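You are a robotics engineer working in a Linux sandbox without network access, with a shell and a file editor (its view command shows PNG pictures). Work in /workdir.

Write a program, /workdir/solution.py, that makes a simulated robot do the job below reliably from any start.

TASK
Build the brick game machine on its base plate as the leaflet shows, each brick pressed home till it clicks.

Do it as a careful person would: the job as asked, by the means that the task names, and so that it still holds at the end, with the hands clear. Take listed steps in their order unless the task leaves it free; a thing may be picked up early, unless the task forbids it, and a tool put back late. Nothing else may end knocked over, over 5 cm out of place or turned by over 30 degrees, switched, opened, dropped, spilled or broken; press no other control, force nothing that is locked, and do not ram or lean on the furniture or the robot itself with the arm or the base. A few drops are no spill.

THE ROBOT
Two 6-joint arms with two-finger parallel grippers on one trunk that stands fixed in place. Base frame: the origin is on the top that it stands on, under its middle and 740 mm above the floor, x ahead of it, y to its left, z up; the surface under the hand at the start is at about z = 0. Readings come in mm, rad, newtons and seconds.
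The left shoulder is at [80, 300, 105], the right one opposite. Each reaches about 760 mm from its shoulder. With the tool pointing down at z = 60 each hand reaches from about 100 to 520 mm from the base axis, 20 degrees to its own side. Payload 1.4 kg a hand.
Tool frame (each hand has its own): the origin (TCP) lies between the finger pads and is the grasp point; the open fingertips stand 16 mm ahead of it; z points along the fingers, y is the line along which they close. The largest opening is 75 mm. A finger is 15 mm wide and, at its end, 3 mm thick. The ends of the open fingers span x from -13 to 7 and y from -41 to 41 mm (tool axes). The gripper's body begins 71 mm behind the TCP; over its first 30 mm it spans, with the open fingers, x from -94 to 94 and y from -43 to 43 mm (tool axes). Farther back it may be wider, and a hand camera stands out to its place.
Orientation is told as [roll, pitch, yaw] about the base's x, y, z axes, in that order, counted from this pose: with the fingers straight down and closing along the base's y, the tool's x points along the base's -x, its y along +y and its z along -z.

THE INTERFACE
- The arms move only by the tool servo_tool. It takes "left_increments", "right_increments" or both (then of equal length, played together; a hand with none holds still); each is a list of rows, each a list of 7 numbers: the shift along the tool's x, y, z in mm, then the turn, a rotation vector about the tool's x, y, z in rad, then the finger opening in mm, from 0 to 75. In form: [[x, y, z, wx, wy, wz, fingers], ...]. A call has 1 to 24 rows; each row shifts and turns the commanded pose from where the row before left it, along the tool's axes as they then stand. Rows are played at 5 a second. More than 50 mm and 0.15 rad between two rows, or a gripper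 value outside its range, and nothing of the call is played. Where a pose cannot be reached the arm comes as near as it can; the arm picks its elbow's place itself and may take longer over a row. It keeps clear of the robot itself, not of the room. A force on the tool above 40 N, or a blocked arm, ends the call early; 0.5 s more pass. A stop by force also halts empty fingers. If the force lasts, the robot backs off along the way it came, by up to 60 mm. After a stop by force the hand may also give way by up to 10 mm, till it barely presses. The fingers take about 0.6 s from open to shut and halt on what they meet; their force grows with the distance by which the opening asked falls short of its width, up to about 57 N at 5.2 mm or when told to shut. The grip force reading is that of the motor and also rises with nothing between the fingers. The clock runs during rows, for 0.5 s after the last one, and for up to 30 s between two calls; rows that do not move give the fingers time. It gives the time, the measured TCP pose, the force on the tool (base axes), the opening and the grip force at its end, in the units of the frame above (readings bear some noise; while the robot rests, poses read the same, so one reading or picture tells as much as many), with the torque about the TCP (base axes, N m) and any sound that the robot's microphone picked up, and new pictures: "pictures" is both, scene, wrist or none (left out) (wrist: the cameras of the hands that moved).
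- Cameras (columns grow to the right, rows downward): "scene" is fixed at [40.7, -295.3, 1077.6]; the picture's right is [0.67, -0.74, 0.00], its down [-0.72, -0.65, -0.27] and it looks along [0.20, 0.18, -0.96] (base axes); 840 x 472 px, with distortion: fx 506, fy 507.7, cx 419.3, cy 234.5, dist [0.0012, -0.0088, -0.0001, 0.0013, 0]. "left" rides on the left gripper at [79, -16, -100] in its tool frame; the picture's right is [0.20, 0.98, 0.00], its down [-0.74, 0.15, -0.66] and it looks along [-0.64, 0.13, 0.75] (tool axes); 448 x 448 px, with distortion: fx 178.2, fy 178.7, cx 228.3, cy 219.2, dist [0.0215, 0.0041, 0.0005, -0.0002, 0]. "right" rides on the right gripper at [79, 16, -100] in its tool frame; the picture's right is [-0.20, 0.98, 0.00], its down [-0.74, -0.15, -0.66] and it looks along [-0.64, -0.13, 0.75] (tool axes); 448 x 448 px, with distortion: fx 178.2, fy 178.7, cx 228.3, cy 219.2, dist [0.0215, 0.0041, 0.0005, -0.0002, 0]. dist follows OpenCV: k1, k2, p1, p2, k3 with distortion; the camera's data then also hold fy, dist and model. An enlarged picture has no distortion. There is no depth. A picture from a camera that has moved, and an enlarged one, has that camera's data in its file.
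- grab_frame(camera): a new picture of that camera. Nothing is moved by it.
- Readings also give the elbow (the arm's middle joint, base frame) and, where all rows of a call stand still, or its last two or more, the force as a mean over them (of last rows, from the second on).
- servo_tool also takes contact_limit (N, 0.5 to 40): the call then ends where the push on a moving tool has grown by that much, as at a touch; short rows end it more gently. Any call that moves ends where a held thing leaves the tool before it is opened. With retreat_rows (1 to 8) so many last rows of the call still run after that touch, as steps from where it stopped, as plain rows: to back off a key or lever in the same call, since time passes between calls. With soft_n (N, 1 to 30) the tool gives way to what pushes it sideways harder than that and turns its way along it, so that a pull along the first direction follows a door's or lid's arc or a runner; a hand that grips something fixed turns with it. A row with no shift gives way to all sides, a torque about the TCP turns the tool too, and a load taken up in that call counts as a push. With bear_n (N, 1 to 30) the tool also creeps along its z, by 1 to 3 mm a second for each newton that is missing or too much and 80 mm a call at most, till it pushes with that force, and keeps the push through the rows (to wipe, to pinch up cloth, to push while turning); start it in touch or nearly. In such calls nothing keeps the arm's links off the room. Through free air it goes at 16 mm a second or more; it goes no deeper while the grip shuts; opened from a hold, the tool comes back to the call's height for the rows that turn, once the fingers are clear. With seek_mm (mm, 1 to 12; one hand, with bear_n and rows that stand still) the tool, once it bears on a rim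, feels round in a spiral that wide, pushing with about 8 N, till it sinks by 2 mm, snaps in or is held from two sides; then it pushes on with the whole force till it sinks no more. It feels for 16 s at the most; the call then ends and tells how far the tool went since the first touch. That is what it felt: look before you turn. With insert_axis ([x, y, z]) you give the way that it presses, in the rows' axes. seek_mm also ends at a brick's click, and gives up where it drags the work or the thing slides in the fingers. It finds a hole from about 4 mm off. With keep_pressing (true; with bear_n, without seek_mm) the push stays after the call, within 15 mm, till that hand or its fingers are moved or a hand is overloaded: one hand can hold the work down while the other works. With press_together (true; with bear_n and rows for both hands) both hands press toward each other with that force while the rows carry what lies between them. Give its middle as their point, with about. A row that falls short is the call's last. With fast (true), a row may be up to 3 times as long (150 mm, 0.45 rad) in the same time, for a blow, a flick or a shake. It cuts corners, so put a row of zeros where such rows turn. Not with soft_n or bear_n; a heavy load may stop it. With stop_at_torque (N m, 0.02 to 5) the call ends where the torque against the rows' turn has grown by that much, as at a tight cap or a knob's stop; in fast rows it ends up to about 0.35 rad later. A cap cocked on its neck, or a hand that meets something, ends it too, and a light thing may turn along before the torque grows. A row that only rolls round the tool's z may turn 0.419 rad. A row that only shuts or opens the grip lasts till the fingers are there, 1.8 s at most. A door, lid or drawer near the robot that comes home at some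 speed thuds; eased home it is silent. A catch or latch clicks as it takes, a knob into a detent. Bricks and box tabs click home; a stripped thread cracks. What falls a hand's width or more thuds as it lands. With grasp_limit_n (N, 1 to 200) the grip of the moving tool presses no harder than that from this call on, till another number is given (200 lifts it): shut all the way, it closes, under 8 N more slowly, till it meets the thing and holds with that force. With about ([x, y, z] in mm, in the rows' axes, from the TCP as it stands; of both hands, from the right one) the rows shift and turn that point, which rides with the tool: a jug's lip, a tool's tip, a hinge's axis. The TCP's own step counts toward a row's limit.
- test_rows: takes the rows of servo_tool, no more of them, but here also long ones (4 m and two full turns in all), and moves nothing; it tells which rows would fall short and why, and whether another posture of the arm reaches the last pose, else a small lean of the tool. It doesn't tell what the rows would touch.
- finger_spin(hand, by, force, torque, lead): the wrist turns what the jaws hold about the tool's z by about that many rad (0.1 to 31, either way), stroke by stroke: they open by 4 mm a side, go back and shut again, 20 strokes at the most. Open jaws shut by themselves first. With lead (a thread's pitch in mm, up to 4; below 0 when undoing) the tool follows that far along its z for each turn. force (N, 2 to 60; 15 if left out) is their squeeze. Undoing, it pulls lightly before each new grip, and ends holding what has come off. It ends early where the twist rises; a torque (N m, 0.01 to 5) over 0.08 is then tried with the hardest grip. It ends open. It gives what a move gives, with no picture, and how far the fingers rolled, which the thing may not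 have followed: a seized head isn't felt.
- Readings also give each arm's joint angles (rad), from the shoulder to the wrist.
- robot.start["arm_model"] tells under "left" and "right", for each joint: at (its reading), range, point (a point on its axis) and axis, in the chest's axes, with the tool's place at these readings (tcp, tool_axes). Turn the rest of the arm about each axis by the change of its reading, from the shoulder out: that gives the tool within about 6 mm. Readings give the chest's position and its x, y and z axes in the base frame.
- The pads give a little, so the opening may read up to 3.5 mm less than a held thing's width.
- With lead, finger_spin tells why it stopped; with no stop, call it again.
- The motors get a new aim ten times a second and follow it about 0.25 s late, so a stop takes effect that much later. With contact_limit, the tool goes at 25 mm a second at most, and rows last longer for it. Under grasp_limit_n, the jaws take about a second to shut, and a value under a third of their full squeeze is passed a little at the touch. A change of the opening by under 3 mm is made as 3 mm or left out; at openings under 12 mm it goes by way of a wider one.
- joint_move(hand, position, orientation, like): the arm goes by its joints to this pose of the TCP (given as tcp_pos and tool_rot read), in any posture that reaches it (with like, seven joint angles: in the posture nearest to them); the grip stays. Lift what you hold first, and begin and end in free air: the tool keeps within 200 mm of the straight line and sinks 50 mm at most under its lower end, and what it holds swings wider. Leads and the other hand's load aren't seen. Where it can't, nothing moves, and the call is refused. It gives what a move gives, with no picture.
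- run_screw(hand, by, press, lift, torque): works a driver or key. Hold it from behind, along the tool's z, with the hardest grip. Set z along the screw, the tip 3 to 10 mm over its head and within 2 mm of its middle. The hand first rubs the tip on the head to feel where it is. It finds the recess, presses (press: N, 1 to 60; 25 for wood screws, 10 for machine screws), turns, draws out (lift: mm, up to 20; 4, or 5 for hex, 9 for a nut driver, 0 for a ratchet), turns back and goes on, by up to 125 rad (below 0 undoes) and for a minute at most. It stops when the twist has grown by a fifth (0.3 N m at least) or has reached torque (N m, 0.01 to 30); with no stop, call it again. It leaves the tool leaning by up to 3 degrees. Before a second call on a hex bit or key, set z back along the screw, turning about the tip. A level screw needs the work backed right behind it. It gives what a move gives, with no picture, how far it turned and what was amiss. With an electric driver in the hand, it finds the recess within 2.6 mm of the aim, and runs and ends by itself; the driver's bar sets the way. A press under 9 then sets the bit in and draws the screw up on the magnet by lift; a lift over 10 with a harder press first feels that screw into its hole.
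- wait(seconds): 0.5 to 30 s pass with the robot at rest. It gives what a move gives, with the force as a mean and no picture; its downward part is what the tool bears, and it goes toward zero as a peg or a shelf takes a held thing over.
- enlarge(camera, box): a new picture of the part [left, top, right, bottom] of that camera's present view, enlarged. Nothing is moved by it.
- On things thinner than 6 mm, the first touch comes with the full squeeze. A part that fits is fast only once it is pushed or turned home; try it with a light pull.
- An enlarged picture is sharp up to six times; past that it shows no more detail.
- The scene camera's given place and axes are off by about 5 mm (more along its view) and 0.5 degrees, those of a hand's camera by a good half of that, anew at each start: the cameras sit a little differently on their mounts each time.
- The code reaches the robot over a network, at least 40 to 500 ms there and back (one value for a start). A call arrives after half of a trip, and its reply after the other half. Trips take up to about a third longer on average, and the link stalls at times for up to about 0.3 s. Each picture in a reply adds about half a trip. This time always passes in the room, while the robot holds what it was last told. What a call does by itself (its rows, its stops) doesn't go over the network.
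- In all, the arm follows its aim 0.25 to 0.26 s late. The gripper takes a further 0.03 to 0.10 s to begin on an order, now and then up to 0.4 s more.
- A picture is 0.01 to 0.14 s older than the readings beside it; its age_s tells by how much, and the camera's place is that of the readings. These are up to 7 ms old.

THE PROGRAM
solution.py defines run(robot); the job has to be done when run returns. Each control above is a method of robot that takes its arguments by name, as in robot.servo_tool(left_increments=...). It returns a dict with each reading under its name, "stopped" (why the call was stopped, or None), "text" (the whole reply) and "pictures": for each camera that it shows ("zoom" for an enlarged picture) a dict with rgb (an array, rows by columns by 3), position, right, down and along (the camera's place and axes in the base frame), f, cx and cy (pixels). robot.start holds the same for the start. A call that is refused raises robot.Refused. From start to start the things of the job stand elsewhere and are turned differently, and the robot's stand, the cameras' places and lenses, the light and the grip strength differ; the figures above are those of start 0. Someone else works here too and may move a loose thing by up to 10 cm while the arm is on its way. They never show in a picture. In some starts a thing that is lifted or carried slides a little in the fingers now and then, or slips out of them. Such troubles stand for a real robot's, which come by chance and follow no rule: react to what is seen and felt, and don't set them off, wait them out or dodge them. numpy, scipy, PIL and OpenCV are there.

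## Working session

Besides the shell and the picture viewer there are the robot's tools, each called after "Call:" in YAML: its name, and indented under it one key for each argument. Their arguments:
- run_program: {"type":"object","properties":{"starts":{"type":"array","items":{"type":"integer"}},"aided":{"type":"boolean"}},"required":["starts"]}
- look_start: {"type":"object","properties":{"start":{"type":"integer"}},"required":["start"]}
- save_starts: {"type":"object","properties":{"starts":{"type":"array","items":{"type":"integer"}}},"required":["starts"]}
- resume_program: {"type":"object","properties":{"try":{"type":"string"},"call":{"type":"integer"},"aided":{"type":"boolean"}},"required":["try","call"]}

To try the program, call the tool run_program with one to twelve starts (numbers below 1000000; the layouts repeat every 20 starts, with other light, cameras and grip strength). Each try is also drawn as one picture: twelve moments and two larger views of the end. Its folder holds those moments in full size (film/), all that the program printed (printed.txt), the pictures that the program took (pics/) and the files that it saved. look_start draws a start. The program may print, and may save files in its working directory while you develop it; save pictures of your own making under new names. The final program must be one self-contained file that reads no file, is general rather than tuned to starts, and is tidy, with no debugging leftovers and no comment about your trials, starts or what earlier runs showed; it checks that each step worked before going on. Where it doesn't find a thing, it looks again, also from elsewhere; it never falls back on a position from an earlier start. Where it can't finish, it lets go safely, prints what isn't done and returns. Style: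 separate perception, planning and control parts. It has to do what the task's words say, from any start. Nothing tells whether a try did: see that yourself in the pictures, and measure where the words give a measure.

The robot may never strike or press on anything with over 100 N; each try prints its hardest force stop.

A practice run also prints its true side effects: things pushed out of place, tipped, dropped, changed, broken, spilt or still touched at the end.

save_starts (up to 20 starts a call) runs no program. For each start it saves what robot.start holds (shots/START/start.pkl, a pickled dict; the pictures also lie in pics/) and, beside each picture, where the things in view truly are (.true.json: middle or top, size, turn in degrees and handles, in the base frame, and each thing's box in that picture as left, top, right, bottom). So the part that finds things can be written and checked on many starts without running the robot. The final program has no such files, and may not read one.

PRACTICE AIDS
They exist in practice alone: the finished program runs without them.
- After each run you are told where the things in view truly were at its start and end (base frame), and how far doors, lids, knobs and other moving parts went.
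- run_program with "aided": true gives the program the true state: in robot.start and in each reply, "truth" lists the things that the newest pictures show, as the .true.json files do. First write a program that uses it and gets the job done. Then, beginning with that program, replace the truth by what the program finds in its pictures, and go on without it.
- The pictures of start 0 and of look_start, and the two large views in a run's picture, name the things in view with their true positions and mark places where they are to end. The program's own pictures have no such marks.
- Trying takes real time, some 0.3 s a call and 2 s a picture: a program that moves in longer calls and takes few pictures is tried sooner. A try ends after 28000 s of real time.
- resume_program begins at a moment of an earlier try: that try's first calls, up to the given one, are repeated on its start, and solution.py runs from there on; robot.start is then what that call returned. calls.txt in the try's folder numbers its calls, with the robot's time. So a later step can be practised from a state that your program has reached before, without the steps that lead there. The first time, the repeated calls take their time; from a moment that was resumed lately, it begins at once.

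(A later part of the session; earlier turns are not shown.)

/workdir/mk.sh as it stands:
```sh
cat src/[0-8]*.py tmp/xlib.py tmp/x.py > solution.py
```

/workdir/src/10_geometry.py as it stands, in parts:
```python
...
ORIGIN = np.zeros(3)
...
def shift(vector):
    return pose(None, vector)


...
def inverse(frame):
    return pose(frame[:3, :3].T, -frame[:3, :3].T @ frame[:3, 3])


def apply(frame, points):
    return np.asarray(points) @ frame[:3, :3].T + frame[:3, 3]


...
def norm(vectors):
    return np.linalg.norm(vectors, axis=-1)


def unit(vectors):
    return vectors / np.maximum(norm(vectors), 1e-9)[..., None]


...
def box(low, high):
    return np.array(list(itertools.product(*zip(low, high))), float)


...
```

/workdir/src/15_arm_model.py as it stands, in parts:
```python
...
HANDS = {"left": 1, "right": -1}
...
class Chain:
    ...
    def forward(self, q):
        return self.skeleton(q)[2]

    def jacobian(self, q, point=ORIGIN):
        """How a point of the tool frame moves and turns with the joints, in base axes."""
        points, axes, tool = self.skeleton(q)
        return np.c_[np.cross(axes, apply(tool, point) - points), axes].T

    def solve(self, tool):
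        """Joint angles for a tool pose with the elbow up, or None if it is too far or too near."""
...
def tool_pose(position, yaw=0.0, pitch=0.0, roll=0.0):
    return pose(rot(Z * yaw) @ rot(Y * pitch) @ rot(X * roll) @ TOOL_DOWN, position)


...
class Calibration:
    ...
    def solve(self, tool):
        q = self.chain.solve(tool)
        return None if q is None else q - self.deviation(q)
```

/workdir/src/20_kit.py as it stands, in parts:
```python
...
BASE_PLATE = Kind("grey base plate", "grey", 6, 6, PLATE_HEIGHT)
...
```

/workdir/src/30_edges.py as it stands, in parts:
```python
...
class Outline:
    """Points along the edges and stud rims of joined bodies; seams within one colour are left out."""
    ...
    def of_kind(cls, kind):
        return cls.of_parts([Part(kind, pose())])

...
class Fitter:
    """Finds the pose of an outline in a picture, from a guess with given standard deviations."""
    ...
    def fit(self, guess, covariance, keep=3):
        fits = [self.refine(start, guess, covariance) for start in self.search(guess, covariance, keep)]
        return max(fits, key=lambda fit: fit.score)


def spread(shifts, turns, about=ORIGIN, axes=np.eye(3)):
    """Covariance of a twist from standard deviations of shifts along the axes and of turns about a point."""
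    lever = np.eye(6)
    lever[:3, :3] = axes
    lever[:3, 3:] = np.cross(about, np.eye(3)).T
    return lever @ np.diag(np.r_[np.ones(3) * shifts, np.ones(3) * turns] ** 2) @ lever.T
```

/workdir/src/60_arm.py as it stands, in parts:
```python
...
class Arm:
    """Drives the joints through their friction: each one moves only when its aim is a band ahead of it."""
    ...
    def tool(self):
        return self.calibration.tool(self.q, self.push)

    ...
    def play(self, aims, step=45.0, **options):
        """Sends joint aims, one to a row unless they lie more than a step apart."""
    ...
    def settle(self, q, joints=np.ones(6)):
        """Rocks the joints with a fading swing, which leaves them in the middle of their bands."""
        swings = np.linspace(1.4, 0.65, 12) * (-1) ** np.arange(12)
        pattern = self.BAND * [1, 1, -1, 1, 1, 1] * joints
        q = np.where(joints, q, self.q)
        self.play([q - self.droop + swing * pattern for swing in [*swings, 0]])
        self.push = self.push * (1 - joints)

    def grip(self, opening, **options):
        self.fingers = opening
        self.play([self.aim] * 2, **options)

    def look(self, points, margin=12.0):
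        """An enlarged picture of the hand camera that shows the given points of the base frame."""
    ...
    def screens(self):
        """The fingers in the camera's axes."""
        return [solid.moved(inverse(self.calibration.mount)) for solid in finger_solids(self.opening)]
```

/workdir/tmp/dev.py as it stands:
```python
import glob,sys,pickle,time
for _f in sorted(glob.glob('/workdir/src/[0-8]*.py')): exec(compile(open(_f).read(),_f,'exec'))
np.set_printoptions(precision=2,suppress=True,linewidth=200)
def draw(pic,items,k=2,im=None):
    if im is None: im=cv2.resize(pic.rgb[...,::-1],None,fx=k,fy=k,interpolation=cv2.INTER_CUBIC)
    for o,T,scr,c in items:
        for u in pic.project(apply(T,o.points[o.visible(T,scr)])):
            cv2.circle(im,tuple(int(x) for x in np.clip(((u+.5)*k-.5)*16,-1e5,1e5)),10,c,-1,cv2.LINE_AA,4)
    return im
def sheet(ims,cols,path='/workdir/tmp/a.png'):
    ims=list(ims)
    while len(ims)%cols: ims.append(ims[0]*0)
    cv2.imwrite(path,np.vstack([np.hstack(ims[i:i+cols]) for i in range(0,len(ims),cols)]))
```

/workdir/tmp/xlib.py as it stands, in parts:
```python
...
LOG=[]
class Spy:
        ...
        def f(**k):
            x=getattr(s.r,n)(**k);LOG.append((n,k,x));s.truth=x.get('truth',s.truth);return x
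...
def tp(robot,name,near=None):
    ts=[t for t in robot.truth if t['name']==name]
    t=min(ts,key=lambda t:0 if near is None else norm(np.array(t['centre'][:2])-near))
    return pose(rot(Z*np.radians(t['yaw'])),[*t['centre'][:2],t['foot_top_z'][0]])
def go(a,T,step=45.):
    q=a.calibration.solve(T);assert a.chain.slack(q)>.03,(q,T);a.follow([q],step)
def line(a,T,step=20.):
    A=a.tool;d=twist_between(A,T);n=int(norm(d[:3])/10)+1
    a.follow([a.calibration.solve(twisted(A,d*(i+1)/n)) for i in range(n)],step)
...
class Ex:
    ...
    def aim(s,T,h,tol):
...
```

Call:
resume_program:
  try: "015_start2"
  call: 193

```text
start 2: the program ran to its end; ended at 284 s after 9 calls; force stops 0; side effects: cabinet is still touched; picture: runs/017_start2/film.png
truly, at the start (base frame, mm): grey base plate middle [340.0, -116.0, 14.0], turned -88.0 degrees; purple two-by-four brick middle [438.0, 128.0, 21.0], turned 87.0 degrees; purple two-by-four brick middle [443.0, 301.0, 18.0], turned 143.0 degrees; black two-by-two brick middle [330.0, -11.0, 21.0], turned 81.0 degrees; purple two-by-four brick middle [264.0, 306.0, 12.0], turned -3.0 degrees; purple one-by-two brick middle [303.0, -430.0, 21.0], turned -151.0 degrees; purple one-by-two brick middle [173.0, -194.0, 12.0], turned 88.0 degrees; purple two-by-four brick middle [457.0, -51.0, 21.0], turned -81.0 degrees; purple two-by-four brick middle [334.0, 63.0, 21.0], turned -70.0 degrees; teal two-by-four sloped brick middle [457.0, -388.0, 21.0], turned 108.0 degrees; black two-by-four building plate middle [396.0, -223.0, 14.0], turned -54.0 degrees; red round brick middle [100.0, 133.0, 12.0], turned -161.0 degrees; white one-by-two building plate middle [270.0, -219.0, 14.0],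 turned 167.0 degrees; teal two-by-four brick middle [340.0, -363.0, 21.0], turned 89.0 degrees; purple one-by-four brick middle [262.0, 21.0, 21.0], turned -29.0 degrees; yellow two-by-four brick middle [317.0, -500.0, 21.0], turned 134.0 degrees
truly, at the end (base frame, mm): grey base plate middle [331.0, -119.0, 14.0], turned -88.0 degrees; purple two-by-four brick middle [438.0, 128.0, 21.0], turned 87.0 degrees; purple two-by-four brick middle [443.0, 301.0, 18.0], turned 143.0 degrees; black two-by-two brick middle [330.0, -11.0, 21.0], turned 81.0 degrees; purple two-by-four brick middle [264.0, 306.0, 12.0], turned -3.0 degrees; purple one-by-two brick middle [173.0, -194.0, 12.0], turned 88.0 degrees; purple two-by-four brick middle [457.0, -51.0, 21.0], turned -81.0 degrees; purple two-by-four brick middle [334.0, 63.0, 21.0], turned -70.0 degrees; teal two-by-four sloped brick middle [457.0, -388.0, 21.0], turned 108.0 degrees; black two-by-four building plate middle [298.0, -121.0, 40.0], turned -88.0 degrees; red round brick middle [100.0, 133.0, 12.0], turned -161.0 degrees; white one-by-two building plate middle [291.0, -137.0, 46.0], turned 92.0 degrees; teal two-by-four brick middle [315.0, -120.0, 27.0], turned 92.0 degrees; purple one-by-four brick middle [262.0, 21.0, 21.0], turned -29.0 degrees; yellow two-by-four brick middle [317.0, -500.0, 21.0], turned 134.0 degrees; purple two-by-four building plate middle [436.0, 212.0, 14.0], turned -31.0 degrees
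/workdir/runs/017_start2 True 2
['stopped', 'text', 't', 'left_tcp_pos', 'left_tool_rot', 'left_contact_force', 'left_torque', 'left_gripper_width', 'left_grasp_force', 'left_joint angles', 'left_elbow', 'right_tcp_pos', 'right_tool_rot', 'right_contact_force', 'right_torque', 'right_gripper_width', 'right_grasp_force', 'right_joint angles', 'right_elbow', "right joints allow a turn about the tool's z of", 'chest position', 'chest axes', 'pictures', 'arm_model']
still None [-0.3, 0.5, 27.1] [0.03, -0.11, -0.04] [292.0, -142.5, 61.6] [-0.002, 0.101, 0.047] 200.95234274864197
150 None [-1.3, 0.9, 27.4] [-0.05, -0.13, -0.04] [291.9, -142.7, 61.5] [-0.002, 0.103, 0.047] 206.11924147605896
300 None [0.5, 1.0, 27.4] [0.07, -0.1, -0.08] [291.7, -142.7, 61.6] [0.0, 0.103, 0.047] 212.34556984901428
450 None [-0.2, 1.3, 26.4] [0.05, -0.09, 0.01] [292.9, -142.1, 62.0] [0.0, 0.101, 0.047] 217.66298079490662
3 None [-0.3, 0.1, 28.8] [0.07, -0.26, -0.05] [291.5, -142.9, 59.8] [-0.005, 0.11, 0.047] 219.09784841537476
6 None [1.8, 1.8, 32.3] [0.0, -0.14, -0.03] [291.6, -143.0, 58.9] [-0.006, 0.112, 0.047] 220.55674147605896
9 None [1.7, 1.5, 35.1] [0.03, -0.13, 0.02] [291.6, -143.0, 58.8] [-0.005, 0.11, 0.047] 222.02952909469604
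12 None [0.7, 2.2, 37.6] [-0.02, -0.23, -0.02] [291.7, -143.1, 58.6] [-0.007, 0.11, 0.045] 223.64245676994324
```

```bash
cd /workdir && (sed 's/^MODEL=/ARM_MODEL=/' tmp/model.py; cat <<'E'

def main(robot):
    s=robot.start;s['pictures']=robot.grab_frame(camera='right')['pictures']
    a=Arm(robot,'right');a.fingers=0;teal=a.opening>50
    a.aim=np.array([0.4807, 0.3536, 1.9876, 0.9447, 1.6545, 1.0459] if teal else [0.4971, 0.3835, 1.8313, 1.0334, 1.5916, 0.4418])
    def say(t): print(t,a.reply.get('heard'),a.reply['right_contact_force'],a.reply['right_torque'],a.reply['right_tcp_pos'],a.reply['right_tool_rot'],a.opening)
    a.play([a.q]);say('relax');a.grip(a.opening+8);say('open');T=a.tool
    line(a,shift(30*Z)@T);a.grip(0);say('up')
    P=shift((11.2 if teal else -.6)*Z)@T
    a.settle(a.calibration.solve(shift(9*Z)@P));a.look(apply(a.tool,box([-30,-40,0],[30,40,50])))
    q=a.q.copy();J=a.chain.jacobian(q,16*Z);q[1]+=(P[2,3]-a.tool[2,3])/J[2,1]+.025
    for F in (5,10,15,20,25,30):
        a.play([q-J[2]*F/a.STIFFNESS]*2);say(F)
    a.look(apply(a.tool,box([-30,-40,0],[30,40,50])))
E
) > tmp/x.py && sh mk.sh
```

```text
(no output)
```

Call:
resume_program:
  try: "015_start8"
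  call: 87

```text
start 8: the program ran to its end; ended at 163 s after 14 calls; force stops 0; side effects: cabinet is still touched; picture: runs/018_start8/film.png
truly, at the start (base frame, mm): grey base plate middle [319.0, -134.0, 14.0], turned -124.0 degrees; purple two-by-four brick middle [472.0, 128.0, 21.0], turned 3.0 degrees; purple two-by-four brick middle [321.0, 280.0, 21.0], turned 137.0 degrees; black two-by-two brick middle [324.0, 108.0, 21.0], turned 136.0 degrees; purple two-by-four brick middle [388.0, 52.0, 21.0], turned -176.0 degrees; purple one-by-two brick middle [177.0, -350.0, 12.0], turned -33.0 degrees; purple one-by-two brick middle [250.0, -280.0, 21.0], turned -78.0 degrees; purple two-by-four brick middle [443.0, -38.0, 21.0], turned -151.0 degrees; purple two-by-four brick middle [213.0, 286.0, 16.0], turned 83.0 degrees; teal two-by-four sloped brick middle [314.0, -345.0, 21.0], turned 173.0 degrees; black two-by-four building plate middle [380.0, -431.0, 14.0], turned 173.0 degrees; red round brick middle [211.0, -101.0, 12.0], turned -55.0 degrees; white one-by-two building plate middle [187.0, -256.0, 5.0], turned -3.0 degrees; teal two-by-four brick middle [321.0, -266.0, 21.0], turned 93.0 degrees; purple one-by-four brick middle [216.0, 213.0, 19.0], turned 41.0 degrees; yellow two-by-four brick middle [471.0, -402.0, 21.0], turned -114.0 degrees
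truly, at the end (base frame, mm): grey base plate middle [320.0, -131.0, 14.0], turned -124.0 degrees; purple two-by-four brick middle [472.0, 128.0, 21.0], turned 3.0 degrees; purple two-by-four brick middle [321.0, 280.0, 21.0], turned 137.0 degrees; black two-by-two brick middle [324.0, 108.0, 21.0], turned 136.0 degrees; purple two-by-four brick middle [388.0, 52.0, 21.0], turned -176.0 degrees; purple one-by-two brick middle [177.0, -350.0, 12.0], turned -33.0 degrees; purple one-by-two brick middle [250.0, -280.0, 21.0], turned -78.0 degrees; purple two-by-four brick middle [443.0, -38.0, 21.0], turned -151.0 degrees; purple two-by-four brick middle [213.0, 286.0, 16.0], turned 83.0 degrees; purple one-by-four brick middle [203.0, -482.0, 17.0], turned 129.0 degrees; teal two-by-four sloped brick middle [314.0, -345.0, 21.0], turned 173.0 degrees; black two-by-four building plate middle [380.0, -431.0, 14.0], turned 173.0 degrees; red round brick middle [211.0, -101.0, 12.0], turned -55.0 degrees; white one-by-two building plate middle [187.0, -256.0, 5.0], turned -3.0 degrees; teal two-by-four brick middle [307.0, -122.0, 27.0], turned 56.0 degrees; purple one-by-four brick middle [216.0, 213.0, 19.0], turned 41.0 degrees
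relax None [0.1, -0.4, 4.9] [0.14, -0.36, -0.11] [302.5, -120.2, 38.5] [0.017, 0.047, -0.571] 62.7
open None [-0.4, 0.6, 0.2] [-0.01, 0.04, 0.01] [301.5, -119.9, 38.9] [0.016, 0.051, -0.569] 70.6
up None [1.3, 1.0, -2.8] [0.04, -0.11, 0.02] [300.3, -121.4, 67.4] [0.009, 0.054, -0.57] 0.0
5 click [-4.7, -1.7, 9.7] [-0.06, -0.1, -0.06] [299.6, -122.2, 55.1] [-0.012, 0.064, -0.571] 0.0
10 None [-3.7, -2.1, 13.7] [-0.1, -0.15, -0.08] [299.7, -122.7, 54.6] [-0.014, 0.063, -0.571] 0.0
15 None [-2.5, -0.2, 19.5] [-0.1, -0.11, -0.04] [299.8, -122.8, 54.1] [-0.019, 0.065, -0.571] 0.0
20 None [-2.8, -0.9, 23.7] [0.04, -0.09, -0.05] [299.4, -122.4, 52.4] [-0.029, 0.07, -0.571] 0.0
25 None [-2.7, -0.1, 28.3] [-0.02, -0.06, -0.06] [297.6, -123.8, 49.2] [-0.042, 0.075, -0.573] 0.0
30 None [-1.0, 1.2, 31.4] [-0.17, 0.02, -0.05] [297.8, -124.2, 49.0] [-0.042, 0.073, -0.573] 0.0
```

Call:
resume_program:
  try: "015_start2"
  call: 193

```text
start 2: the program ran to its end; ended at 284 s after 14 calls; force stops 0; side effects: cabinet is still touched; cabinet is still touched; picture: runs/019_start2/film.png
truly, at the start (base frame, mm): grey base plate middle [340.0, -116.0, 14.0], turned -88.0 degrees; purple two-by-four brick middle [438.0, 128.0, 21.0], turned 87.0 degrees; purple two-by-four brick middle [443.0, 301.0, 18.0], turned 143.0 degrees; black two-by-two brick middle [330.0, -11.0, 21.0], turned 81.0 degrees; purple two-by-four brick middle [264.0, 306.0, 12.0], turned -3.0 degrees; purple one-by-two brick middle [303.0, -430.0, 21.0], turned -151.0 degrees; purple one-by-two brick middle [173.0, -194.0, 12.0], turned 88.0 degrees; purple two-by-four brick middle [457.0, -51.0, 21.0], turned -81.0 degrees; purple two-by-four brick middle [334.0, 63.0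, 21.0], turned -70.0 degrees; teal two-by-four sloped brick middle [457.0, -388.0, 21.0], turned 108.0 degrees; black two-by-four building plate middle [396.0, -223.0, 14.0], turned -54.0 degrees; red round brick middle [100.0, 133.0, 12.0], turned -161.0 degrees; white one-by-two building plate middle [270.0, -219.0, 14.0], turned 167.0 degrees; teal two-by-four brick middle [340.0, -363.0, 21.0], turned 89.0 degrees; purple one-by-four brick middle [262.0, 21.0, 21.0], turned -29.0 degrees; yellow two-by-four brick middle [317.0, -500.0, 21.0], turned 134.0 degrees
truly, at the end (base frame, mm): grey base plate middle [331.0, -122.0, 14.0], turned -88.0 degrees; purple two-by-four brick middle [438.0, 128.0, 21.0], turned 87.0 degrees; purple two-by-four brick middle [443.0, 301.0, 18.0], turned 143.0 degrees; black two-by-two brick middle [330.0, -11.0, 21.0], turned 81.0 degrees; purple two-by-four brick middle [264.0, 306.0, 12.0], turned -3.0 degrees; purple one-by-two brick middle [173.0, -194.0, 12.0], turned 88.0 degrees; purple two-by-four brick middle [457.0, -51.0, 21.0], turned -81.0 degrees; purple two-by-four brick middle [334.0, 63.0, 21.0], turned -70.0 degrees; teal two-by-four sloped brick middle [457.0, -388.0, 21.0], turned 108.0 degrees; black two-by-four building plate middle [293.0, -123.0, 35.0], turned -88.0 degrees; red round brick middle [100.0, 133.0, 12.0], turned -161.0 degrees; white one-by-two building plate middle [283.0, -139.0, 33.0], turned 92.0 degrees; teal two-by-four brick middle [315.0, -123.0, 28.0], turned 92.0 degrees; purple one-by-four brick middle [262.0, 21.0, 21.0], turned -29.0 degrees; yellow two-by-four brick middle [317.0, -500.0, 21.0], turned 134.0 degrees; purple two-by-four building plate middle [436.0, 212.0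, 14.0], turned -31.0 degrees
relax None [2.3, 0.7, 6.3] [-0.19, 0.01, 0.07] [291.6, -140.9, 64.1] [0.005, 0.098, 0.051] 24.2
open None [1.9, 0.4, 2.1] [0.08, -0.01, 0.02] [291.7, -140.8, 64.5] [0.009, 0.1, 0.049] 32.2
up None [-1.0, -0.4, -3.5] [0.08, -0.07, 0.04] [288.7, -141.6, 92.1] [0.004, 0.114, 0.049] 0.0
5 pop [-4.0, -2.0, 9.2] [0.04, -0.18, 0.04] [289.4, -141.3, 66.5] [-0.003, 0.131, 0.044] 0.0
10 None [0.9, 0.1, 10.1] [0.18, -0.04, -0.03] [289.7, -142.2, 55.7] [-0.021, 0.15, 0.044] 0.0
15 None [-0.3, -0.5, 13.9] [0.13, -0.09, 0.0] [290.0, -142.4, 55.4] [-0.021, 0.149, 0.042] 0.0
20 None [-0.7, -0.2, 17.6] [0.08, -0.2, 0.05] [290.5, -142.7, 55.1] [-0.023, 0.148, 0.04] 0.0
25 None [-0.7, -0.8, 23.3] [0.14, -0.18, -0.02] [290.7, -142.8, 54.8] [-0.023, 0.148, 0.042] 0.0
30 None [-0.5, 1.2, 26.8] [0.15, -0.18, -0.01] [289.8, -143.0, 54.1] [-0.025, 0.15, 0.042] 0.0
```

```bash
cd /workdir
(cat <<'E'

def main(robot):
    s=robot.start;s['pictures']=robot.grab_frame(camera='right')['pictures']
    a=Arm(robot,'right');a.fingers=0;teal=a.opening>50
    a.aim=np.array([0.4807, 0.3536, 1.9876, 0.9447, 1.6545, 1.0459] if teal else [0.4971, 0.3835, 1.8313, 1.0334, 1.5916, 0.4418])
    def say(t): print(t,a.reply.get('heard'),a.reply['right_contact_force'],a.reply['right_torque'],a.reply['right_tcp_pos'],a.reply['right_tool_rot'],a.opening)
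    J=a.chain.jacobian(a.q,23*Z);q0=a.q+np.linalg.solve(J,[0,0,4,0,0,0]);F=20 if teal else 12
    a.play([q0-J[2]*F/a.STIFFNESS]*2);say('relax');q0=a.q.copy();last=q0
    for amp in (.012,.025,.04):
      for d in (X,-X,Y,-Y):
        q=q0+np.linalg.solve(J,np.r_[0,0,0,a.tool[:3,:3]@d*amp])
        a.play([q+a.BAND*np.clip((q-last)/.004,-1,1)-J[2]*F/a.STIFFNESS]*2);last=q;say((amp,d.tolist()))
E
) > tmp/x.py && sh mk.sh
```

```text
(no output)
```

Call:
resume_program:
  try: "015_start8"
  call: 87

```text
start 8: the program ran to its end; ended at 161 s after 14 calls; force stops 0; side effects: cabinet is still touched; picture: runs/020_start8/film.png
truly, at the start (base frame, mm): grey base plate middle [319.0, -134.0, 14.0], turned -124.0 degrees; purple two-by-four brick middle [472.0, 128.0, 21.0], turned 3.0 degrees; purple two-by-four brick middle [321.0, 280.0, 21.0], turned 137.0 degrees; black two-by-two brick middle [324.0, 108.0, 21.0], turned 136.0 degrees; purple two-by-four brick middle [388.0, 52.0, 21.0], turned -176.0 degrees; purple one-by-two brick middle [177.0, -350.0, 12.0], turned -33.0 degrees; purple one-by-two brick middle [250.0, -280.0, 21.0], turned -78.0 degrees; purple two-by-four brick middle [443.0, -38.0, 21.0], turned -151.0 degrees; purple two-by-four brick middle [213.0, 286.0, 16.0], turned 83.0 degrees; teal two-by-four sloped brick middle [314.0, -345.0, 21.0], turned 173.0 degrees; black two-by-four building plate middle [380.0, -431.0, 14.0], turned 173.0 degrees; red round brick middle [211.0, -101.0, 12.0], turned -55.0 degrees; white one-by-two building plate middle [187.0, -256.0, 5.0], turned -3.0 degrees; teal two-by-four brick middle [321.0, -266.0, 21.0], turned 93.0 degrees; purple one-by-four brick middle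 [216.0, 213.0, 19.0], turned 41.0 degrees; yellow two-by-four brick middle [471.0, -402.0, 21.0], turned -114.0 degrees
truly, at the end (base frame, mm): grey base plate middle [323.0, -136.0, 14.0], turned -124.0 degrees; purple two-by-four brick middle [472.0, 128.0, 21.0], turned 3.0 degrees; purple two-by-four brick middle [321.0, 280.0, 21.0], turned 137.0 degrees; black two-by-two brick middle [324.0, 108.0, 21.0], turned 136.0 degrees; purple two-by-four brick middle [388.0, 52.0, 21.0], turned -176.0 degrees; purple one-by-two brick middle [177.0, -350.0, 12.0], turned -33.0 degrees; purple one-by-two brick middle [250.0, -280.0, 21.0], turned -78.0 degrees; purple two-by-four brick middle [443.0, -38.0, 21.0], turned -151.0 degrees; purple two-by-four brick middle [213.0, 286.0, 16.0], turned 83.0 degrees; purple one-by-four brick middle [203.0, -482.0, 17.0], turned 129.0 degrees; teal two-by-four sloped brick middle [314.0, -345.0, 21.0], turned 173.0 degrees; black two-by-four building plate middle [380.0, -431.0, 14.0], turned 173.0 degrees; red round brick middle [211.0, -101.0, 12.0], turned -55.0 degrees; white one-by-two building plate middle [187.0, -256.0, 5.0], turned -3.0 degrees; teal two-by-four brick middle [310.0, -127.0, 28.0], turned 56.0 degrees; purple one-by-four brick middle [216.0, 213.0, 19.0], turned 41.0 degrees
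relax None [-3.5, -1.5, 18.8] [0.19, -0.46, -0.11] [302.7, -121.2, 36.6] [0.012, 0.042, -0.569] 62.7
(0.012, [1.0, 0.0, 0.0]) None [-7.3, -2.6, 19.9] [0.52, -0.95, -0.01] [302.8, -119.8, 37.0] [0.0, 0.049, -0.567] 62.7
(0.012, [-1.0, -0.0, -0.0]) click [5.6, 6.0, 21.2] [-0.82, 0.78, 0.0] [302.7, -121.7, 36.3] [0.026, 0.04, -0.569] 62.7
(0.012, [0.0, 1.0, 0.0]) None [-7.5, -1.9, 19.5] [0.31, -1.15, -0.22] [304.4, -121.6, 36.6] [0.014, 0.052, -0.553] 62.7
(0.012, [-0.0, -1.0, -0.0]) None [5.8, 3.0, 20.0] [-0.32, 0.91, 0.23] [303.4, -120.9, 36.4] [0.024, 0.029, -0.569] 62.7
(0.025, [1.0, 0.0, 0.0]) None [-6.5, -4.6, 19.0] [0.51, -1.04, -0.09] [304.4, -120.5, 37.6] [-0.012, 0.051, -0.569] 62.7
(0.025, [-1.0, -0.0, -0.0]) pop, click [5.0, 5.4, 21.5] [-0.89, 0.61, 0.01] [304.3, -123.0, 37.1] [0.04, 0.033, -0.571] 62.7
(0.025, [0.0, 1.0, 0.0]) pop [-7.1, -0.9, 18.5] [0.33, -1.11, -0.25] [306.0, -122.8, 36.6] [0.01, 0.056, -0.559] 62.7
(0.025, [-0.0, -1.0, -0.0]) click [6.1, 0.6, 20.4] [-0.09, 0.82, 0.3] [304.3, -120.9, 36.3] [0.024, 0.016, -0.56] 62.7
(0.04, [1.0, 0.0, 0.0]) pop [-8.0, -3.4, 19.8] [0.48, -1.08, -0.12] [305.8, -120.7, 37.7] [-0.021, 0.043, -0.558] 62.7
(0.04, [-1.0, -0.0, -0.0]) click [3.6, 4.0, 21.5] [-0.87, 0.84, -0.01] [304.8, -124.1, 37.3] [0.049, 0.024, -0.569] 62.7
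(0.04, [0.0, 1.0, 0.0]) pop [-7.8, -2.4, 20.1] [0.32, -1.18, -0.27] [307.3, -123.5, 37.0] [0.012, 0.07, -0.558] 62.7
(0.04, [-0.0, -1.0, -0.0]) click, pop [6.8, 1.6, 20.2] [-0.33, 0.97, 0.23] [304.7, -122.1, 36.6] [0.023, -0.009, -0.569] 62.7
```

Call:
resume_program:
  try: "015_start2"
  call: 193

```text
start 2: the program ran to its end; ended at 282 s after 14 calls; force stops 0; side effects: cabinet is still touched; picture: runs/021_start2/film.png
truly, at the start (base frame, mm): grey base plate middle [340.0, -116.0, 14.0], turned -88.0 degrees; purple two-by-four brick middle [438.0, 128.0, 21.0], turned 87.0 degrees; purple two-by-four brick middle [443.0, 301.0, 18.0], turned 143.0 degrees; black two-by-two brick middle [330.0, -11.0, 21.0], turned 81.0 degrees; purple two-by-four brick middle [264.0, 306.0, 12.0], turned -3.0 degrees; purple one-by-two brick middle [303.0, -430.0, 21.0], turned -151.0 degrees; purple one-by-two brick middle [173.0, -194.0, 12.0], turned 88.0 degrees; purple two-by-four brick middle [457.0, -51.0, 21.0], turned -81.0 degrees; purple two-by-four brick middle [334.0, 63.0, 21.0], turned -70.0 degrees; teal two-by-four sloped brick middle [457.0, -388.0, 21.0], turned 108.0 degrees; black two-by-four building plate middle [396.0, -223.0, 14.0], turned -54.0 degrees; red round brick middle [100.0, 133.0, 12.0], turned -161.0 degrees; white one-by-two building plate middle [270.0, -219.0, 14.0], turned 167.0 degrees; teal two-by-four brick middle [340.0, -363.0, 21.0], turned 89.0 degrees; purple one-by-four brick middle [262.0, 21.0, 21.0], turned -29.0 degrees; yellow two-by-four brick middle [317.0, -500.0, 21.0], turned 134.0 degrees
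truly, at the end (base frame, mm): grey base plate middle [331.0, -119.0, 14.0], turned -88.0 degrees; purple two-by-four brick middle [438.0, 128.0, 21.0], turned 87.0 degrees; purple two-by-four brick middle [443.0, 301.0, 18.0], turned 143.0 degrees; black two-by-two brick middle [330.0, -11.0, 21.0], turned 81.0 degrees; purple two-by-four brick middle [264.0, 306.0, 12.0], turned -3.0 degrees; purple one-by-two brick middle [173.0, -194.0, 12.0], turned 88.0 degrees; purple two-by-four brick middle [457.0, -51.0, 21.0], turned -81.0 degrees; purple two-by-four brick middle [334.0, 63.0, 21.0], turned -70.0 degrees; teal two-by-four sloped brick middle [457.0, -388.0, 21.0], turned 108.0 degrees; black two-by-four building plate middle [298.0, -121.0, 40.0], turned -88.0 degrees; red round brick middle [100.0, 133.0, 12.0], turned -161.0 degrees; white one-by-two building plate middle [290.0, -137.0, 45.0], turned 92.0 degrees; teal two-by-four brick middle [315.0, -120.0, 27.0], turned 92.0 degrees; purple one-by-four brick middle [262.0, 21.0, 21.0], turned -29.0 degrees; yellow two-by-four brick middle [317.0, -500.0, 21.0], turned 134.0 degrees; purple two-by-four building plate middle [436.0, 212.0, 14.0], turned -31.0 degrees
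relax None [0.0, -0.4, 14.0] [-0.19, 0.03, 0.06] [292.5, -141.3, 63.5] [0.003, 0.096, 0.049] 24.2
(0.012, [1.0, 0.0, 0.0]) None [-4.3, -5.3, 11.1] [0.46, -0.14, 0.07] [292.0, -140.6, 63.6] [-0.005, 0.107, 0.047] 24.2
(0.012, [-1.0, -0.0, -0.0]) None [4.1, 5.1, 14.3] [-0.37, -0.07, -0.08] [292.2, -141.4, 63.5] [0.011, 0.087, 0.046] 24.2
(0.012, [0.0, 1.0, 0.0]) None [-4.4, -1.6, 12.0] [0.28, -0.12, -0.01] [292.5, -141.0, 63.6] [-0.007, 0.113, 0.046] 24.2
(0.012, [-0.0, -1.0, -0.0]) pop [4.6, 2.9, 12.0] [-0.13, 0.04, 0.15] [291.5, -140.7, 63.1] [0.003, 0.079, 0.046] 24.2
(0.025, [1.0, 0.0, 0.0]) None [-5.0, -4.5, 12.0] [0.36, -0.11, 0.03] [291.7, -140.2, 63.1] [-0.019, 0.105, 0.044] 24.2
(0.025, [-1.0, -0.0, -0.0]) pop [3.3, 4.2, 13.5] [-0.35, -0.08, -0.1] [291.6, -141.9, 63.4] [0.025, 0.084, 0.045] 24.2
(0.025, [0.0, 1.0, 0.0]) None [-4.4, -2.2, 12.1] [0.06, -0.16, 0.12] [292.0, -140.5, 63.6] [-0.002, 0.124, 0.047] 24.2
(0.025, [-0.0, -1.0, -0.0]) None [5.3, 2.0, 13.1] [0.02, 0.06, 0.15] [290.8, -140.8, 62.8] [0.007, 0.064, 0.042] 24.2
(0.04, [1.0, 0.0, 0.0]) click, pop [-5.2, -5.0, 10.6] [0.46, -0.2, 0.0] [291.2, -140.2, 63.0] [-0.033, 0.11, 0.044] 24.2
(0.04, [-1.0, -0.0, -0.0]) click, pop [1.1, 2.9, 12.6] [-0.32, -0.13, -0.11] [291.4, -142.3, 63.5] [0.035, 0.089, 0.046] 24.2
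(0.04, [0.0, 1.0, 0.0]) None [-5.5, -3.2, 11.5] [0.05, -0.22, 0.11] [291.9, -140.8, 63.6] [0.002, 0.143, 0.047] 24.2
(0.04, [-0.0, -1.0, -0.0]) None [3.7, 3.2, 12.8] [-0.15, 0.05, 0.11] [290.3, -140.9, 62.3] [0.005, 0.056, 0.042] 24.2
```

```bash
cd /workdir
cat > tmp/x.py <<'E'
def main(robot):
    a=Arm(robot,'right');W=tp(robot,'grey base plate')
    go(a,shift(W[:3,3]+[-15,0,45])@tool_pose(ORIGIN,0,-.15));q=a.q.copy();a.settle(q);a.droop=a.q-q;print('droop',a.droop*1e3)
    O=Outline.of_kind(BASE_PLATE);p=a.look(apply(W,BASE_PLATE.extremes),10)
    F=Fitter(p,O,a.screens()).fit(inverse(p.frame)@W,spread([8,8,6],.04));print(F.score);F=F.frame;W=p.frame@F
    st=dict(F=F,q=a.q.copy())
    def m(j):
        p=a.look(apply(W,BASE_PLATE.extremes),0);f=Fitter(p,O,a.screens()).fit(inverse(p.frame)@W,spread(1.5,.01),1)
        C0,C1=W@inverse(st['F'])@inverse(a.calibration.mount),W@inverse(f.frame)@inverse(a.calibration.mount)
        d=apply(C1,30*Z)-apply(C0,30*Z);J=a.chain.jacobian(a.q,30*Z)[:3,j];e=(a.q-st['q'])[j]
        st.update(F=f.frame,q=a.q.copy());return '%.1f(%.1f)'%(d@unit(J),e*norm(J))+('' if norm(d-d@unit(J)*unit(J))<.25 else '!%.1f'%norm(d-d@unit(J)*unit(J)))
    for j in (3,4):
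        for s in (1,-1):
            o=[]
            for A in (14,18,22,26,30,34,30,26,22):
                c=a.q-a.droop;a.play([c+np.eye(6)[j]*s*A*1e-3,c]);o.append(f'{A}:'+m(j))
            print('pulse',j+1,s,*o)
        for s in (1,-1):
            o=[];c=a.q-a.droop
            for A in range(14,36,2):
                a.play([c+np.eye(6)[j]*s*A*1e-3]);o.append(f'{A}:'+m(j))
            print('ramp',j+1,s,*o)
    for s in (1,-1):
        o=[]
        for A in (6,8,10,12,14,16):
            c=a.q-a.droop;a.play([c+np.eye(6)[0]*s*A*1e-3,c]);o.append(f'{A}:'+m(0))
        print('pulse',1,s,*o)
    for s in (-1,1):
        o=[]
        for A in (26,32,38,44,50,44):
            c=a.q-a.droop;a.play([c+np.eye(6)[1]*s*A*1e-3,c]);o.append(f'{A}:'+m(1))
        print('pulse',2,s,*o)
    LOG.clear()
E
sh mk.sh
```

```text
(no output)
```

Call:
run_program:
  starts: [18,16]
  aided: true

```text
start 18: the program ran to its end; ended at 163 s after 211 calls; force stops 0; side effects: none; picture: runs/022_start18/film.png
truly, at the start (base frame, mm): grey base plate middle [272.0, -10.0, 14.0], turned 105.0 degrees; purple two-by-four brick middle [268.0, 194.0, 21.0], turned 41.0 degrees; purple two-by-four brick middle [423.0, 291.0, 21.0], turned -172.0 degrees; black two-by-two brick middle [348.0, 171.0, 21.0], turned 120.0 degrees; purple two-by-four brick middle [341.0, 287.0, 21.0], turned 113.0 degrees; purple one-by-two brick middle [250.0, -364.0, 21.0], turned -106.0 degrees; purple one-by-two brick middle [61.0, -126.0, 12.0], turned -17.0 degrees; purple two-by-four brick middle [431.0, 169.0, 21.0], turned -170.0 degrees; purple two-by-four brick middle [313.0, 376.0, 20.0], turned -69.0 degrees; purple one-by-four brick middle [184.0, -303.0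, 21.0], turned 110.0 degrees; teal two-by-four sloped brick middle [312.0, -354.0, 21.0], turned 139.0 degrees; black two-by-four building plate middle [435.0, -291.0, 14.0], turned -22.0 degrees; teal two-by-four brick middle [277.0, -189.0, 21.0], turned -50.0 degrees; purple one-by-four brick middle [189.0, 137.0, 21.0], turned 83.0 degrees; yellow two-by-four brick middle [356.0, -200.0, 21.0], turned -38.0 degrees; beige project board middle [325.0, -29.0, 5.0], turned -90.0 degrees
truly, at the end (base frame, mm): grey base plate middle [272.0, -10.0, 14.0], turned 105.0 degrees; purple two-by-four brick middle [268.0, 194.0, 21.0], turned 41.0 degrees; purple two-by-four brick middle [423.0, 291.0, 21.0], turned -172.0 degrees; black two-by-two brick middle [348.0, 171.0, 21.0], turned 120.0 degrees; purple two-by-four brick middle [341.0, 287.0, 21.0], turned 113.0 degrees; purple one-by-two brick middle [250.0, -364.0, 21.0], turned -106.0 degrees; purple one-by-two brick middle [61.0, -126.0, 12.0], turned -17.0 degrees; purple two-by-four brick middle [431.0, 169.0, 21.0], turned -170.0 degrees; purple two-by-four brick middle [313.0, 376.0, 20.0], turned -69.0 degrees; purple one-by-four brick middle [184.0, -303.0, 21.0], turned 110.0 degrees; teal two-by-four sloped brick middle [312.0, -354.0, 21.0], turned 139.0 degrees; black two-by-four building plate middle [435.0, -291.0, 14.0], turned -22.0 degrees; teal two-by-four brick middle [277.0, -189.0, 21.0], turned -50.0 degrees; purple one-by-four brick middle [189.0, 137.0, 21.0], turned 83.0 degrees; yellow two-by-four brick middle [424.0, -180.0, 21.0], turned -33.0 degrees; beige project board middle [325.0, -29.0, 5.0], turned -90.0 degrees
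droop [ 0.15 -3.5   1.06 -9.57  5.41  7.96]
0.863033015056977
pulse 4 1 14:-0.0(0.4) 18:-0.0(-0.3) 22:-0.0(-0.0) 26:-0.0(0.3) 30:1.5(0.8) 34:1.0(1.1) 30:1.0(0.9) 26:0.0(0.3) 22:-0.0(0.5)
pulse 4 -1 14:0.0(-0.5) 18:-0.0(-0.2) 22:0.0(-0.0) 26:0.0(0.0) 30:0.0(0.1) 34:0.0(-0.0) 30:-0.0(-0.1) 26:0.0(0.0) 22:-0.0(0.0)
ramp 4 1 14:0.1(0.9) 16:-0.0(-0.1) 18:0.5(0.5) 20:0.0(0.0) 22:-0.0(0.0) 24:3.1(3.1) 26:0.0(-0.0) 28:0.0(0.1) 30:0.4(0.5) 32:0.0(0.2) 34:-0.0(-0.2)
ramp 4 -1 14:-0.0(-1.0) 16:0.0(-0.1) 18:-0.0(0.3) 20:-0.0(0.0) 22:0.0(-0.2) 24:-0.0(0.0) 26:-0.0(-0.0) 28:-0.0(0.0) 30:-0.0(0.0) 32:-0.0(-0.0) 34:0.0(0.0)
pulse 5 1 14:-0.0(0.3) 18:-0.0(-0.0) 22:0.0(0.0) 26:-0.0(-0.0) 30:-0.0(0.0) 34:0.1(0.0) 30:0.0(0.0) 26:0.0(-0.0) 22:-0.0(0.0)
pulse 5 -1 14:-0.0(-0.3) 18:-0.0(-0.0) 22:-0.0(-0.0) 26:-0.6(-0.4) 30:-0.8(-0.7) 34:-1.0(-1.1) 30:-0.7(-0.6) 26:0.0(-0.4) 22:-0.1(-0.0)
ramp 5 1 14:0.0(0.5) 16:-0.0(-0.0) 18:0.0(-0.0) 20:-0.0(0.2) 22:-0.0(0.0) 24:-0.0(0.0) 26:0.0(-0.1) 28:-0.0(-0.0) 30:1.2(1.2) 32:-0.0(0.2) 34:-0.0(-0.0)
ramp 5 -1 14:0.0(-1.1) 16:-0.0(0.0) 18:0.0(0.0) 20:-0.5(0.0) 22:-0.2(-0.6) 24:0.0(0.0) 26:-0.6(-0.7) 28:-0.0(0.0) 30:-0.5(-0.5) 32:-0.0(-0.0) 34:-0.5(-0.5)
pulse 1 1 6:0.0(0.1) 8:0.0(0.0) 10:0.0(0.5) 12:0.1(0.1) 14:0.5(0.4) 16:0.9(0.8)
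pulse 1 -1 6:0.0(0.1) 8:-0.0(0.1) 10:0.0(-0.3) 12:-0.0(-0.5) 14:-0.0(-0.0) 16:0.0(-0.4)
pulse 2 -1 26:0.0(-0.0) 32:0.0(0.0) 38:0.0(-0.0) 44:-0.0(-0.0) 50:-0.3(-0.4) 44:-0.0(-0.1)
pulse 2 1 26:0.3(0.6) 32:0.3(0.6) 38:1.7(1.3) 44:1.3(1.9) 50:3.5(2.8) 44:2.7(2.8)

start 16: the program ran to its end; ended at 131 s after 211 calls; force stops 0; side effects: none; picture: runs/022_start16/film.png
truly, at the start (base frame, mm): grey base plate middle [265.0, -69.0, 14.0], turned -111.0 degrees; purple two-by-four brick middle [398.0, 352.0, 17.0], turned 9.0 degrees; purple two-by-four brick middle [277.0, 342.0, 19.0], turned 125.0 degrees; black two-by-two brick middle [274.0, -167.0, 21.0], turned -117.0 degrees; purple two-by-four brick middle [465.0, 215.0, 21.0], turned -3.0 degrees; purple one-by-two brick middle [211.0, -308.0, 21.0], turned -97.0 degrees; purple one-by-two brick middle [161.0, -268.0, 17.0], turned 149.0 degrees; purple two-by-four brick middle [409.0, 101.0, 21.0], turned 129.0 degrees; purple two-by-four brick middle [272.0, 154.0, 21.0], turned 92.0 degrees; purple one-by-four brick middle [154.0, -437.0, 8.0], turned 78.0 degrees; teal two-by-four sloped brick middle [434.0, -305.0, 21.0], turned 84.0 degrees; black two-by-four building plate middle [286.0, -331.0, 14.0], turned 91.0 degrees; red round brick middle [147.0, 53.0, 8.0], turned 88.0 degrees; white one-by-two building plate middle [165.0, -5.0, 11.0], turned 132.0 degrees; teal two-by-four brick middle [371.0, -404.0, 21.0], turned -123.0 degrees; purple one-by-four brick middle [131.0, 103.0, 12.0], turned 3.0 degrees
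truly, at the end (base frame, mm): grey base plate middle [265.0, -69.0, 14.0], turned -111.0 degrees; purple two-by-four brick middle [398.0, 352.0, 17.0], turned 9.0 degrees; purple two-by-four brick middle [277.0, 342.0, 19.0], turned 125.0 degrees; black two-by-two brick middle [274.0, -167.0, 21.0], turned -117.0 degrees; purple two-by-four brick middle [465.0, 215.0, 21.0], turned -3.0 degrees; purple one-by-two brick middle [161.0, -268.0, 17.0], turned 149.0 degrees; purple two-by-four brick middle [409.0, 101.0, 21.0], turned 129.0 degrees; purple two-by-four brick middle [272.0, 154.0, 21.0], turned 92.0 degrees; purple one-by-four brick middle [154.0, -437.0, 8.0], turned 78.0 degrees; teal two-by-four sloped brick middle [434.0, -305.0, 21.0], turned 84.0 degrees; black two-by-four building plate middle [286.0, -331.0, 14.0], turned 91.0 degrees; red round brick middle [147.0, 53.0, 8.0], turned 88.0 degrees; white one-by-two building plate middle [165.0, -5.0, 11.0], turned 132.0 degrees; teal two-by-four brick middle [371.0, -404.0, 21.0], turned -123.0 degrees; purple one-by-four brick middle [131.0, 103.0, 12.0], turned 3.0 degrees; yellow two-by-four brick middle [353.0, -194.0, 21.0], turned -41.0 degrees
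droop [ 1.39 -1.25  1.71 -8.89  8.59  8.4 ]
0.8720987875958506
pulse 4 1 14:0.0(-0.0) 18:0.3(0.7) 22:1.1(1.0) 26:1.0(0.8) 30:2.2(2.5) 34:2.3(2.0) 30:2.0(2.0) 26:0.5(0.5) 22:0.8(0.8)
pulse 4 -1 14:-0.0(-0.3) 18:-0.0(0.3) 22:0.0(0.0) 26:0.0(0.0) 30:0.0(-0.3) 34:0.0(0.0) 30:0.0(0.3) 26:0.0(-0.0) 22:0.0(0.0)
ramp 4 1 14:1.2(1.4) 16:0.2(0.3) 18:0.0(0.0) 20:1.4(1.3) 22:0.8(1.0) 24:0.2(-0.0) 26:0.0(-0.0) 28:2.1(2.0) 30:0.3(0.7) 32:0.3(0.0) 34:0.0(-0.0)
ramp 4 -1 14:0.0(-0.4) 16:0.0(0.0) 18:-0.0(-0.2) 20:-0.0(0.0) 22:0.0(0.0) 24:-0.0(0.2) 26:0.0(0.0) 28:-0.0(0.0) 30:-0.0(0.0) 32:-0.0(0.0) 34:-3.4(-3.5)
pulse 5 1 14:0.0(0.4) 18:-0.0(0.0) 22:-0.0(0.0) 26:0.0(-0.0) 30:0.0(0.0) 34:-0.0(0.0) 30:-0.0(-0.0) 26:-0.0(0.0) 22:-0.0(-0.0)
pulse 5 -1 14:0.0(-0.4) 18:0.0(-0.1) 22:-0.5(-0.3) 26:-0.5(-0.5) 30:-1.0(-0.9) 34:-1.2(-1.1) 30:-1.1(-1.3) 26:-0.3(-0.5) 22:-0.3(-0.3)
ramp 5 1 14:-0.0(0.5) 16:0.0(-0.0) 18:0.0(0.0) 20:0.0(0.3) 22:-0.0(0.0) 24:0.0(0.0) 26:-0.0(0.0) 28:0.0(0.0) 30:-0.0(-0.0) 32:0.0(0.1) 34:-0.0(0.0)
ramp 5 -1 14:0.0(-0.9) 16:0.0(-0.2) 18:-0.0(0.0) 20:-0.5(-0.4) 22:-0.0(-0.1) 24:-1.3(-1.3) 26:-0.1(-0.2) 28:0.1(-0.0) 30:-0.0(0.0) 32:0.0(0.0) 34:-1.5(-1.5)
pulse 1 1 6:0.1(-0.1) 8:0.0(0.0) 10:0.0(0.0) 12:-0.0(0.0) 14:-0.0(0.0) 16:0.0(-0.0)
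pulse 1 -1 6:0.0(-0.0) 8:-0.0(0.1) 10:-0.0(0.0) 12:-0.1(-0.0) 14:-1.2(-0.8) 16:-1.1(-0.8)
pulse 2 -1 26:-0.0(-0.0) 32:-0.0(-0.0) 38:-0.0(-0.0) 44:-1.4(-1.3) 50:-0.7(-0.8) 44:-0.8(-0.8)
pulse 2 1 26:-0.0(0.0) 32:0.7(0.7) 38:1.1(1.3) 44:3.9(3.3) 50:2.6(3.0) 44:3.0(2.8)
```

```bash
cd /workdir
cat > tmp/t8.py <<'E'
exec(open('/workdir/tmp/dev.py').read())
st=pickle.load(open('shots/18/start.pkl','rb'))
class R: start=st
for hand in HANDS:
    a=Arm(R,hand);c=a.chain
    print(c.base,c.upper_arm,c.forearm,c.wrist,c.tool,c.crook,c.limits.tolist())
    for q in ([0,.15,1.35,1.45,1.57,0],[0,.1,1.45,1.45,1.57+.5,1.57],[0,.1,1.45,1.45,1.57-.5,1.57],[0,.1,1.45,1.45,1.57+.5,-1.57],[0,.1,1.45,1.45,1.57-.5,-1.57],[0,0,1.35,1.45,1.57-.5,1.9],[0,0,1.35,1.45,1.57+.5,1.9]):
        T=c.forward(np.array(q));C=T@a.calibration.mount
        print(hand,q,'tcp',T[:3,3].round(),'cam',C[:3,3].round(),'along',C[:3,2],'down',C[:3,1])
E
python3 tmp/t8.py
```

```text
[ 60. 300. 105.] 264.065995538994 252.2311836391369 74.02285918369581 [ 43.99  -0.08 166.33] -0.24021738030879192 [[-2.58309, 3.01942], [-1.53589, 2.05949], [0.03491, 3.05433], [-1.53589, 1.53589], [0.03491, 3.10669], [-2.05949, 2.05949]]
left [0, 0.15, 1.35, 1.45, 1.57, 0] tcp [362. 300. 199.] cam [267. 284. 282.] along [ 0.78  0.13 -0.62] down [0.6  0.15 0.79]
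left [0, 0.1, 1.45, 1.45, 2.0700000000000003, 1.57] tcp [384. 341. 194.] cam [393. 225. 246.] along [-0.08  0.93 -0.37] down [-0.28  0.33  0.9 ]
left [0, 0.1, 1.45, 1.45, 1.07, 1.57] tcp [378. 182. 236.] cam [377. 161. 362.] along [ 0.01  0.2  -0.98] down [-0.18  0.96  0.2 ]
left [0, 0.1, 1.45, 1.45, 2.0700000000000003, -1.57] tcp [378. 418. 236.] cam [344. 439. 357.] along [ 0.27 -0.2  -0.94] down [ 0.12 -0.96  0.24]
left [0, 0.1, 1.45, 1.45, 1.07, -1.57] tcp [384. 259. 194.] cam [361. 375. 241.] along [ 0.18 -0.93 -0.33] down [ 0.02 -0.33  0.94]
left [0, 0, 1.35, 1.45, 1.07, 1.9] tcp [386. 184. 298.] cam [384. 172. 425.] along [-0.    0.13 -0.99] down [-0.45  0.88  0.12]
left [0, 0, 1.35, 1.45, 2.0700000000000003, 1.9] tcp [400. 343. 260.] cam [420. 235. 325.] along [-0.18  0.86 -0.48] down [-0.66  0.25  0.71]
[  60. -300.  105.] 264.0310209047414 252.19123696116012 74.01492757344845 [ 43.95  -0.05 166.34] -0.24021906472668886 [[-2.58309, 3.01942], [-1.53589, 2.05949], [0.03491, 3.05433], [-1.53589, 1.53589], [0.03491, 3.10669], [-2.05949, 2.05949]]
right [0, 0.15, 1.35, 1.45, 1.57, 0] tcp [ 362. -300.  199.] cam [ 265. -284.  282.] along [ 0.78 -0.13 -0.62] down [ 0.6  -0.15  0.79]
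right [0, 0.1, 1.45, 1.45, 2.0700000000000003, 1.57] tcp [ 384. -341.  194.] cam [ 393. -223.  246.] along [-0.08 -0.93 -0.37] down [-0.28 -0.33  0.9 ]
right [0, 0.1, 1.45, 1.45, 1.07, 1.57] tcp [ 378. -182.  236.] cam [ 376. -160.  363.] along [ 0.01 -0.2  -0.98] down [-0.18 -0.96  0.2 ]
right [0, 0.1, 1.45, 1.45, 2.0700000000000003, -1.57] tcp [ 378. -418.  236.] cam [ 344. -440.  359.] along [ 0.27  0.2  -0.94] down [0.12 0.96 0.24]
right [0, 0.1, 1.45, 1.45, 1.07, -1.57] tcp [ 384. -259.  194.] cam [ 361. -377.  241.] along [ 0.18  0.93 -0.33] down [0.02 0.33 0.94]
right [0, 0, 1.35, 1.45, 1.07, 1.9] tcp [ 386. -184.  298.] cam [ 384. -170.  426.] along [-0.   -0.14 -0.99] down [-0.45 -0.88  0.12]
right [0, 0, 1.35, 1.45, 2.0700000000000003, 1.9] tcp [ 400. -343.  260.] cam [ 420. -233.  325.] along [-0.18 -0.86 -0.48] down [-0.66 -0.26  0.71]
```

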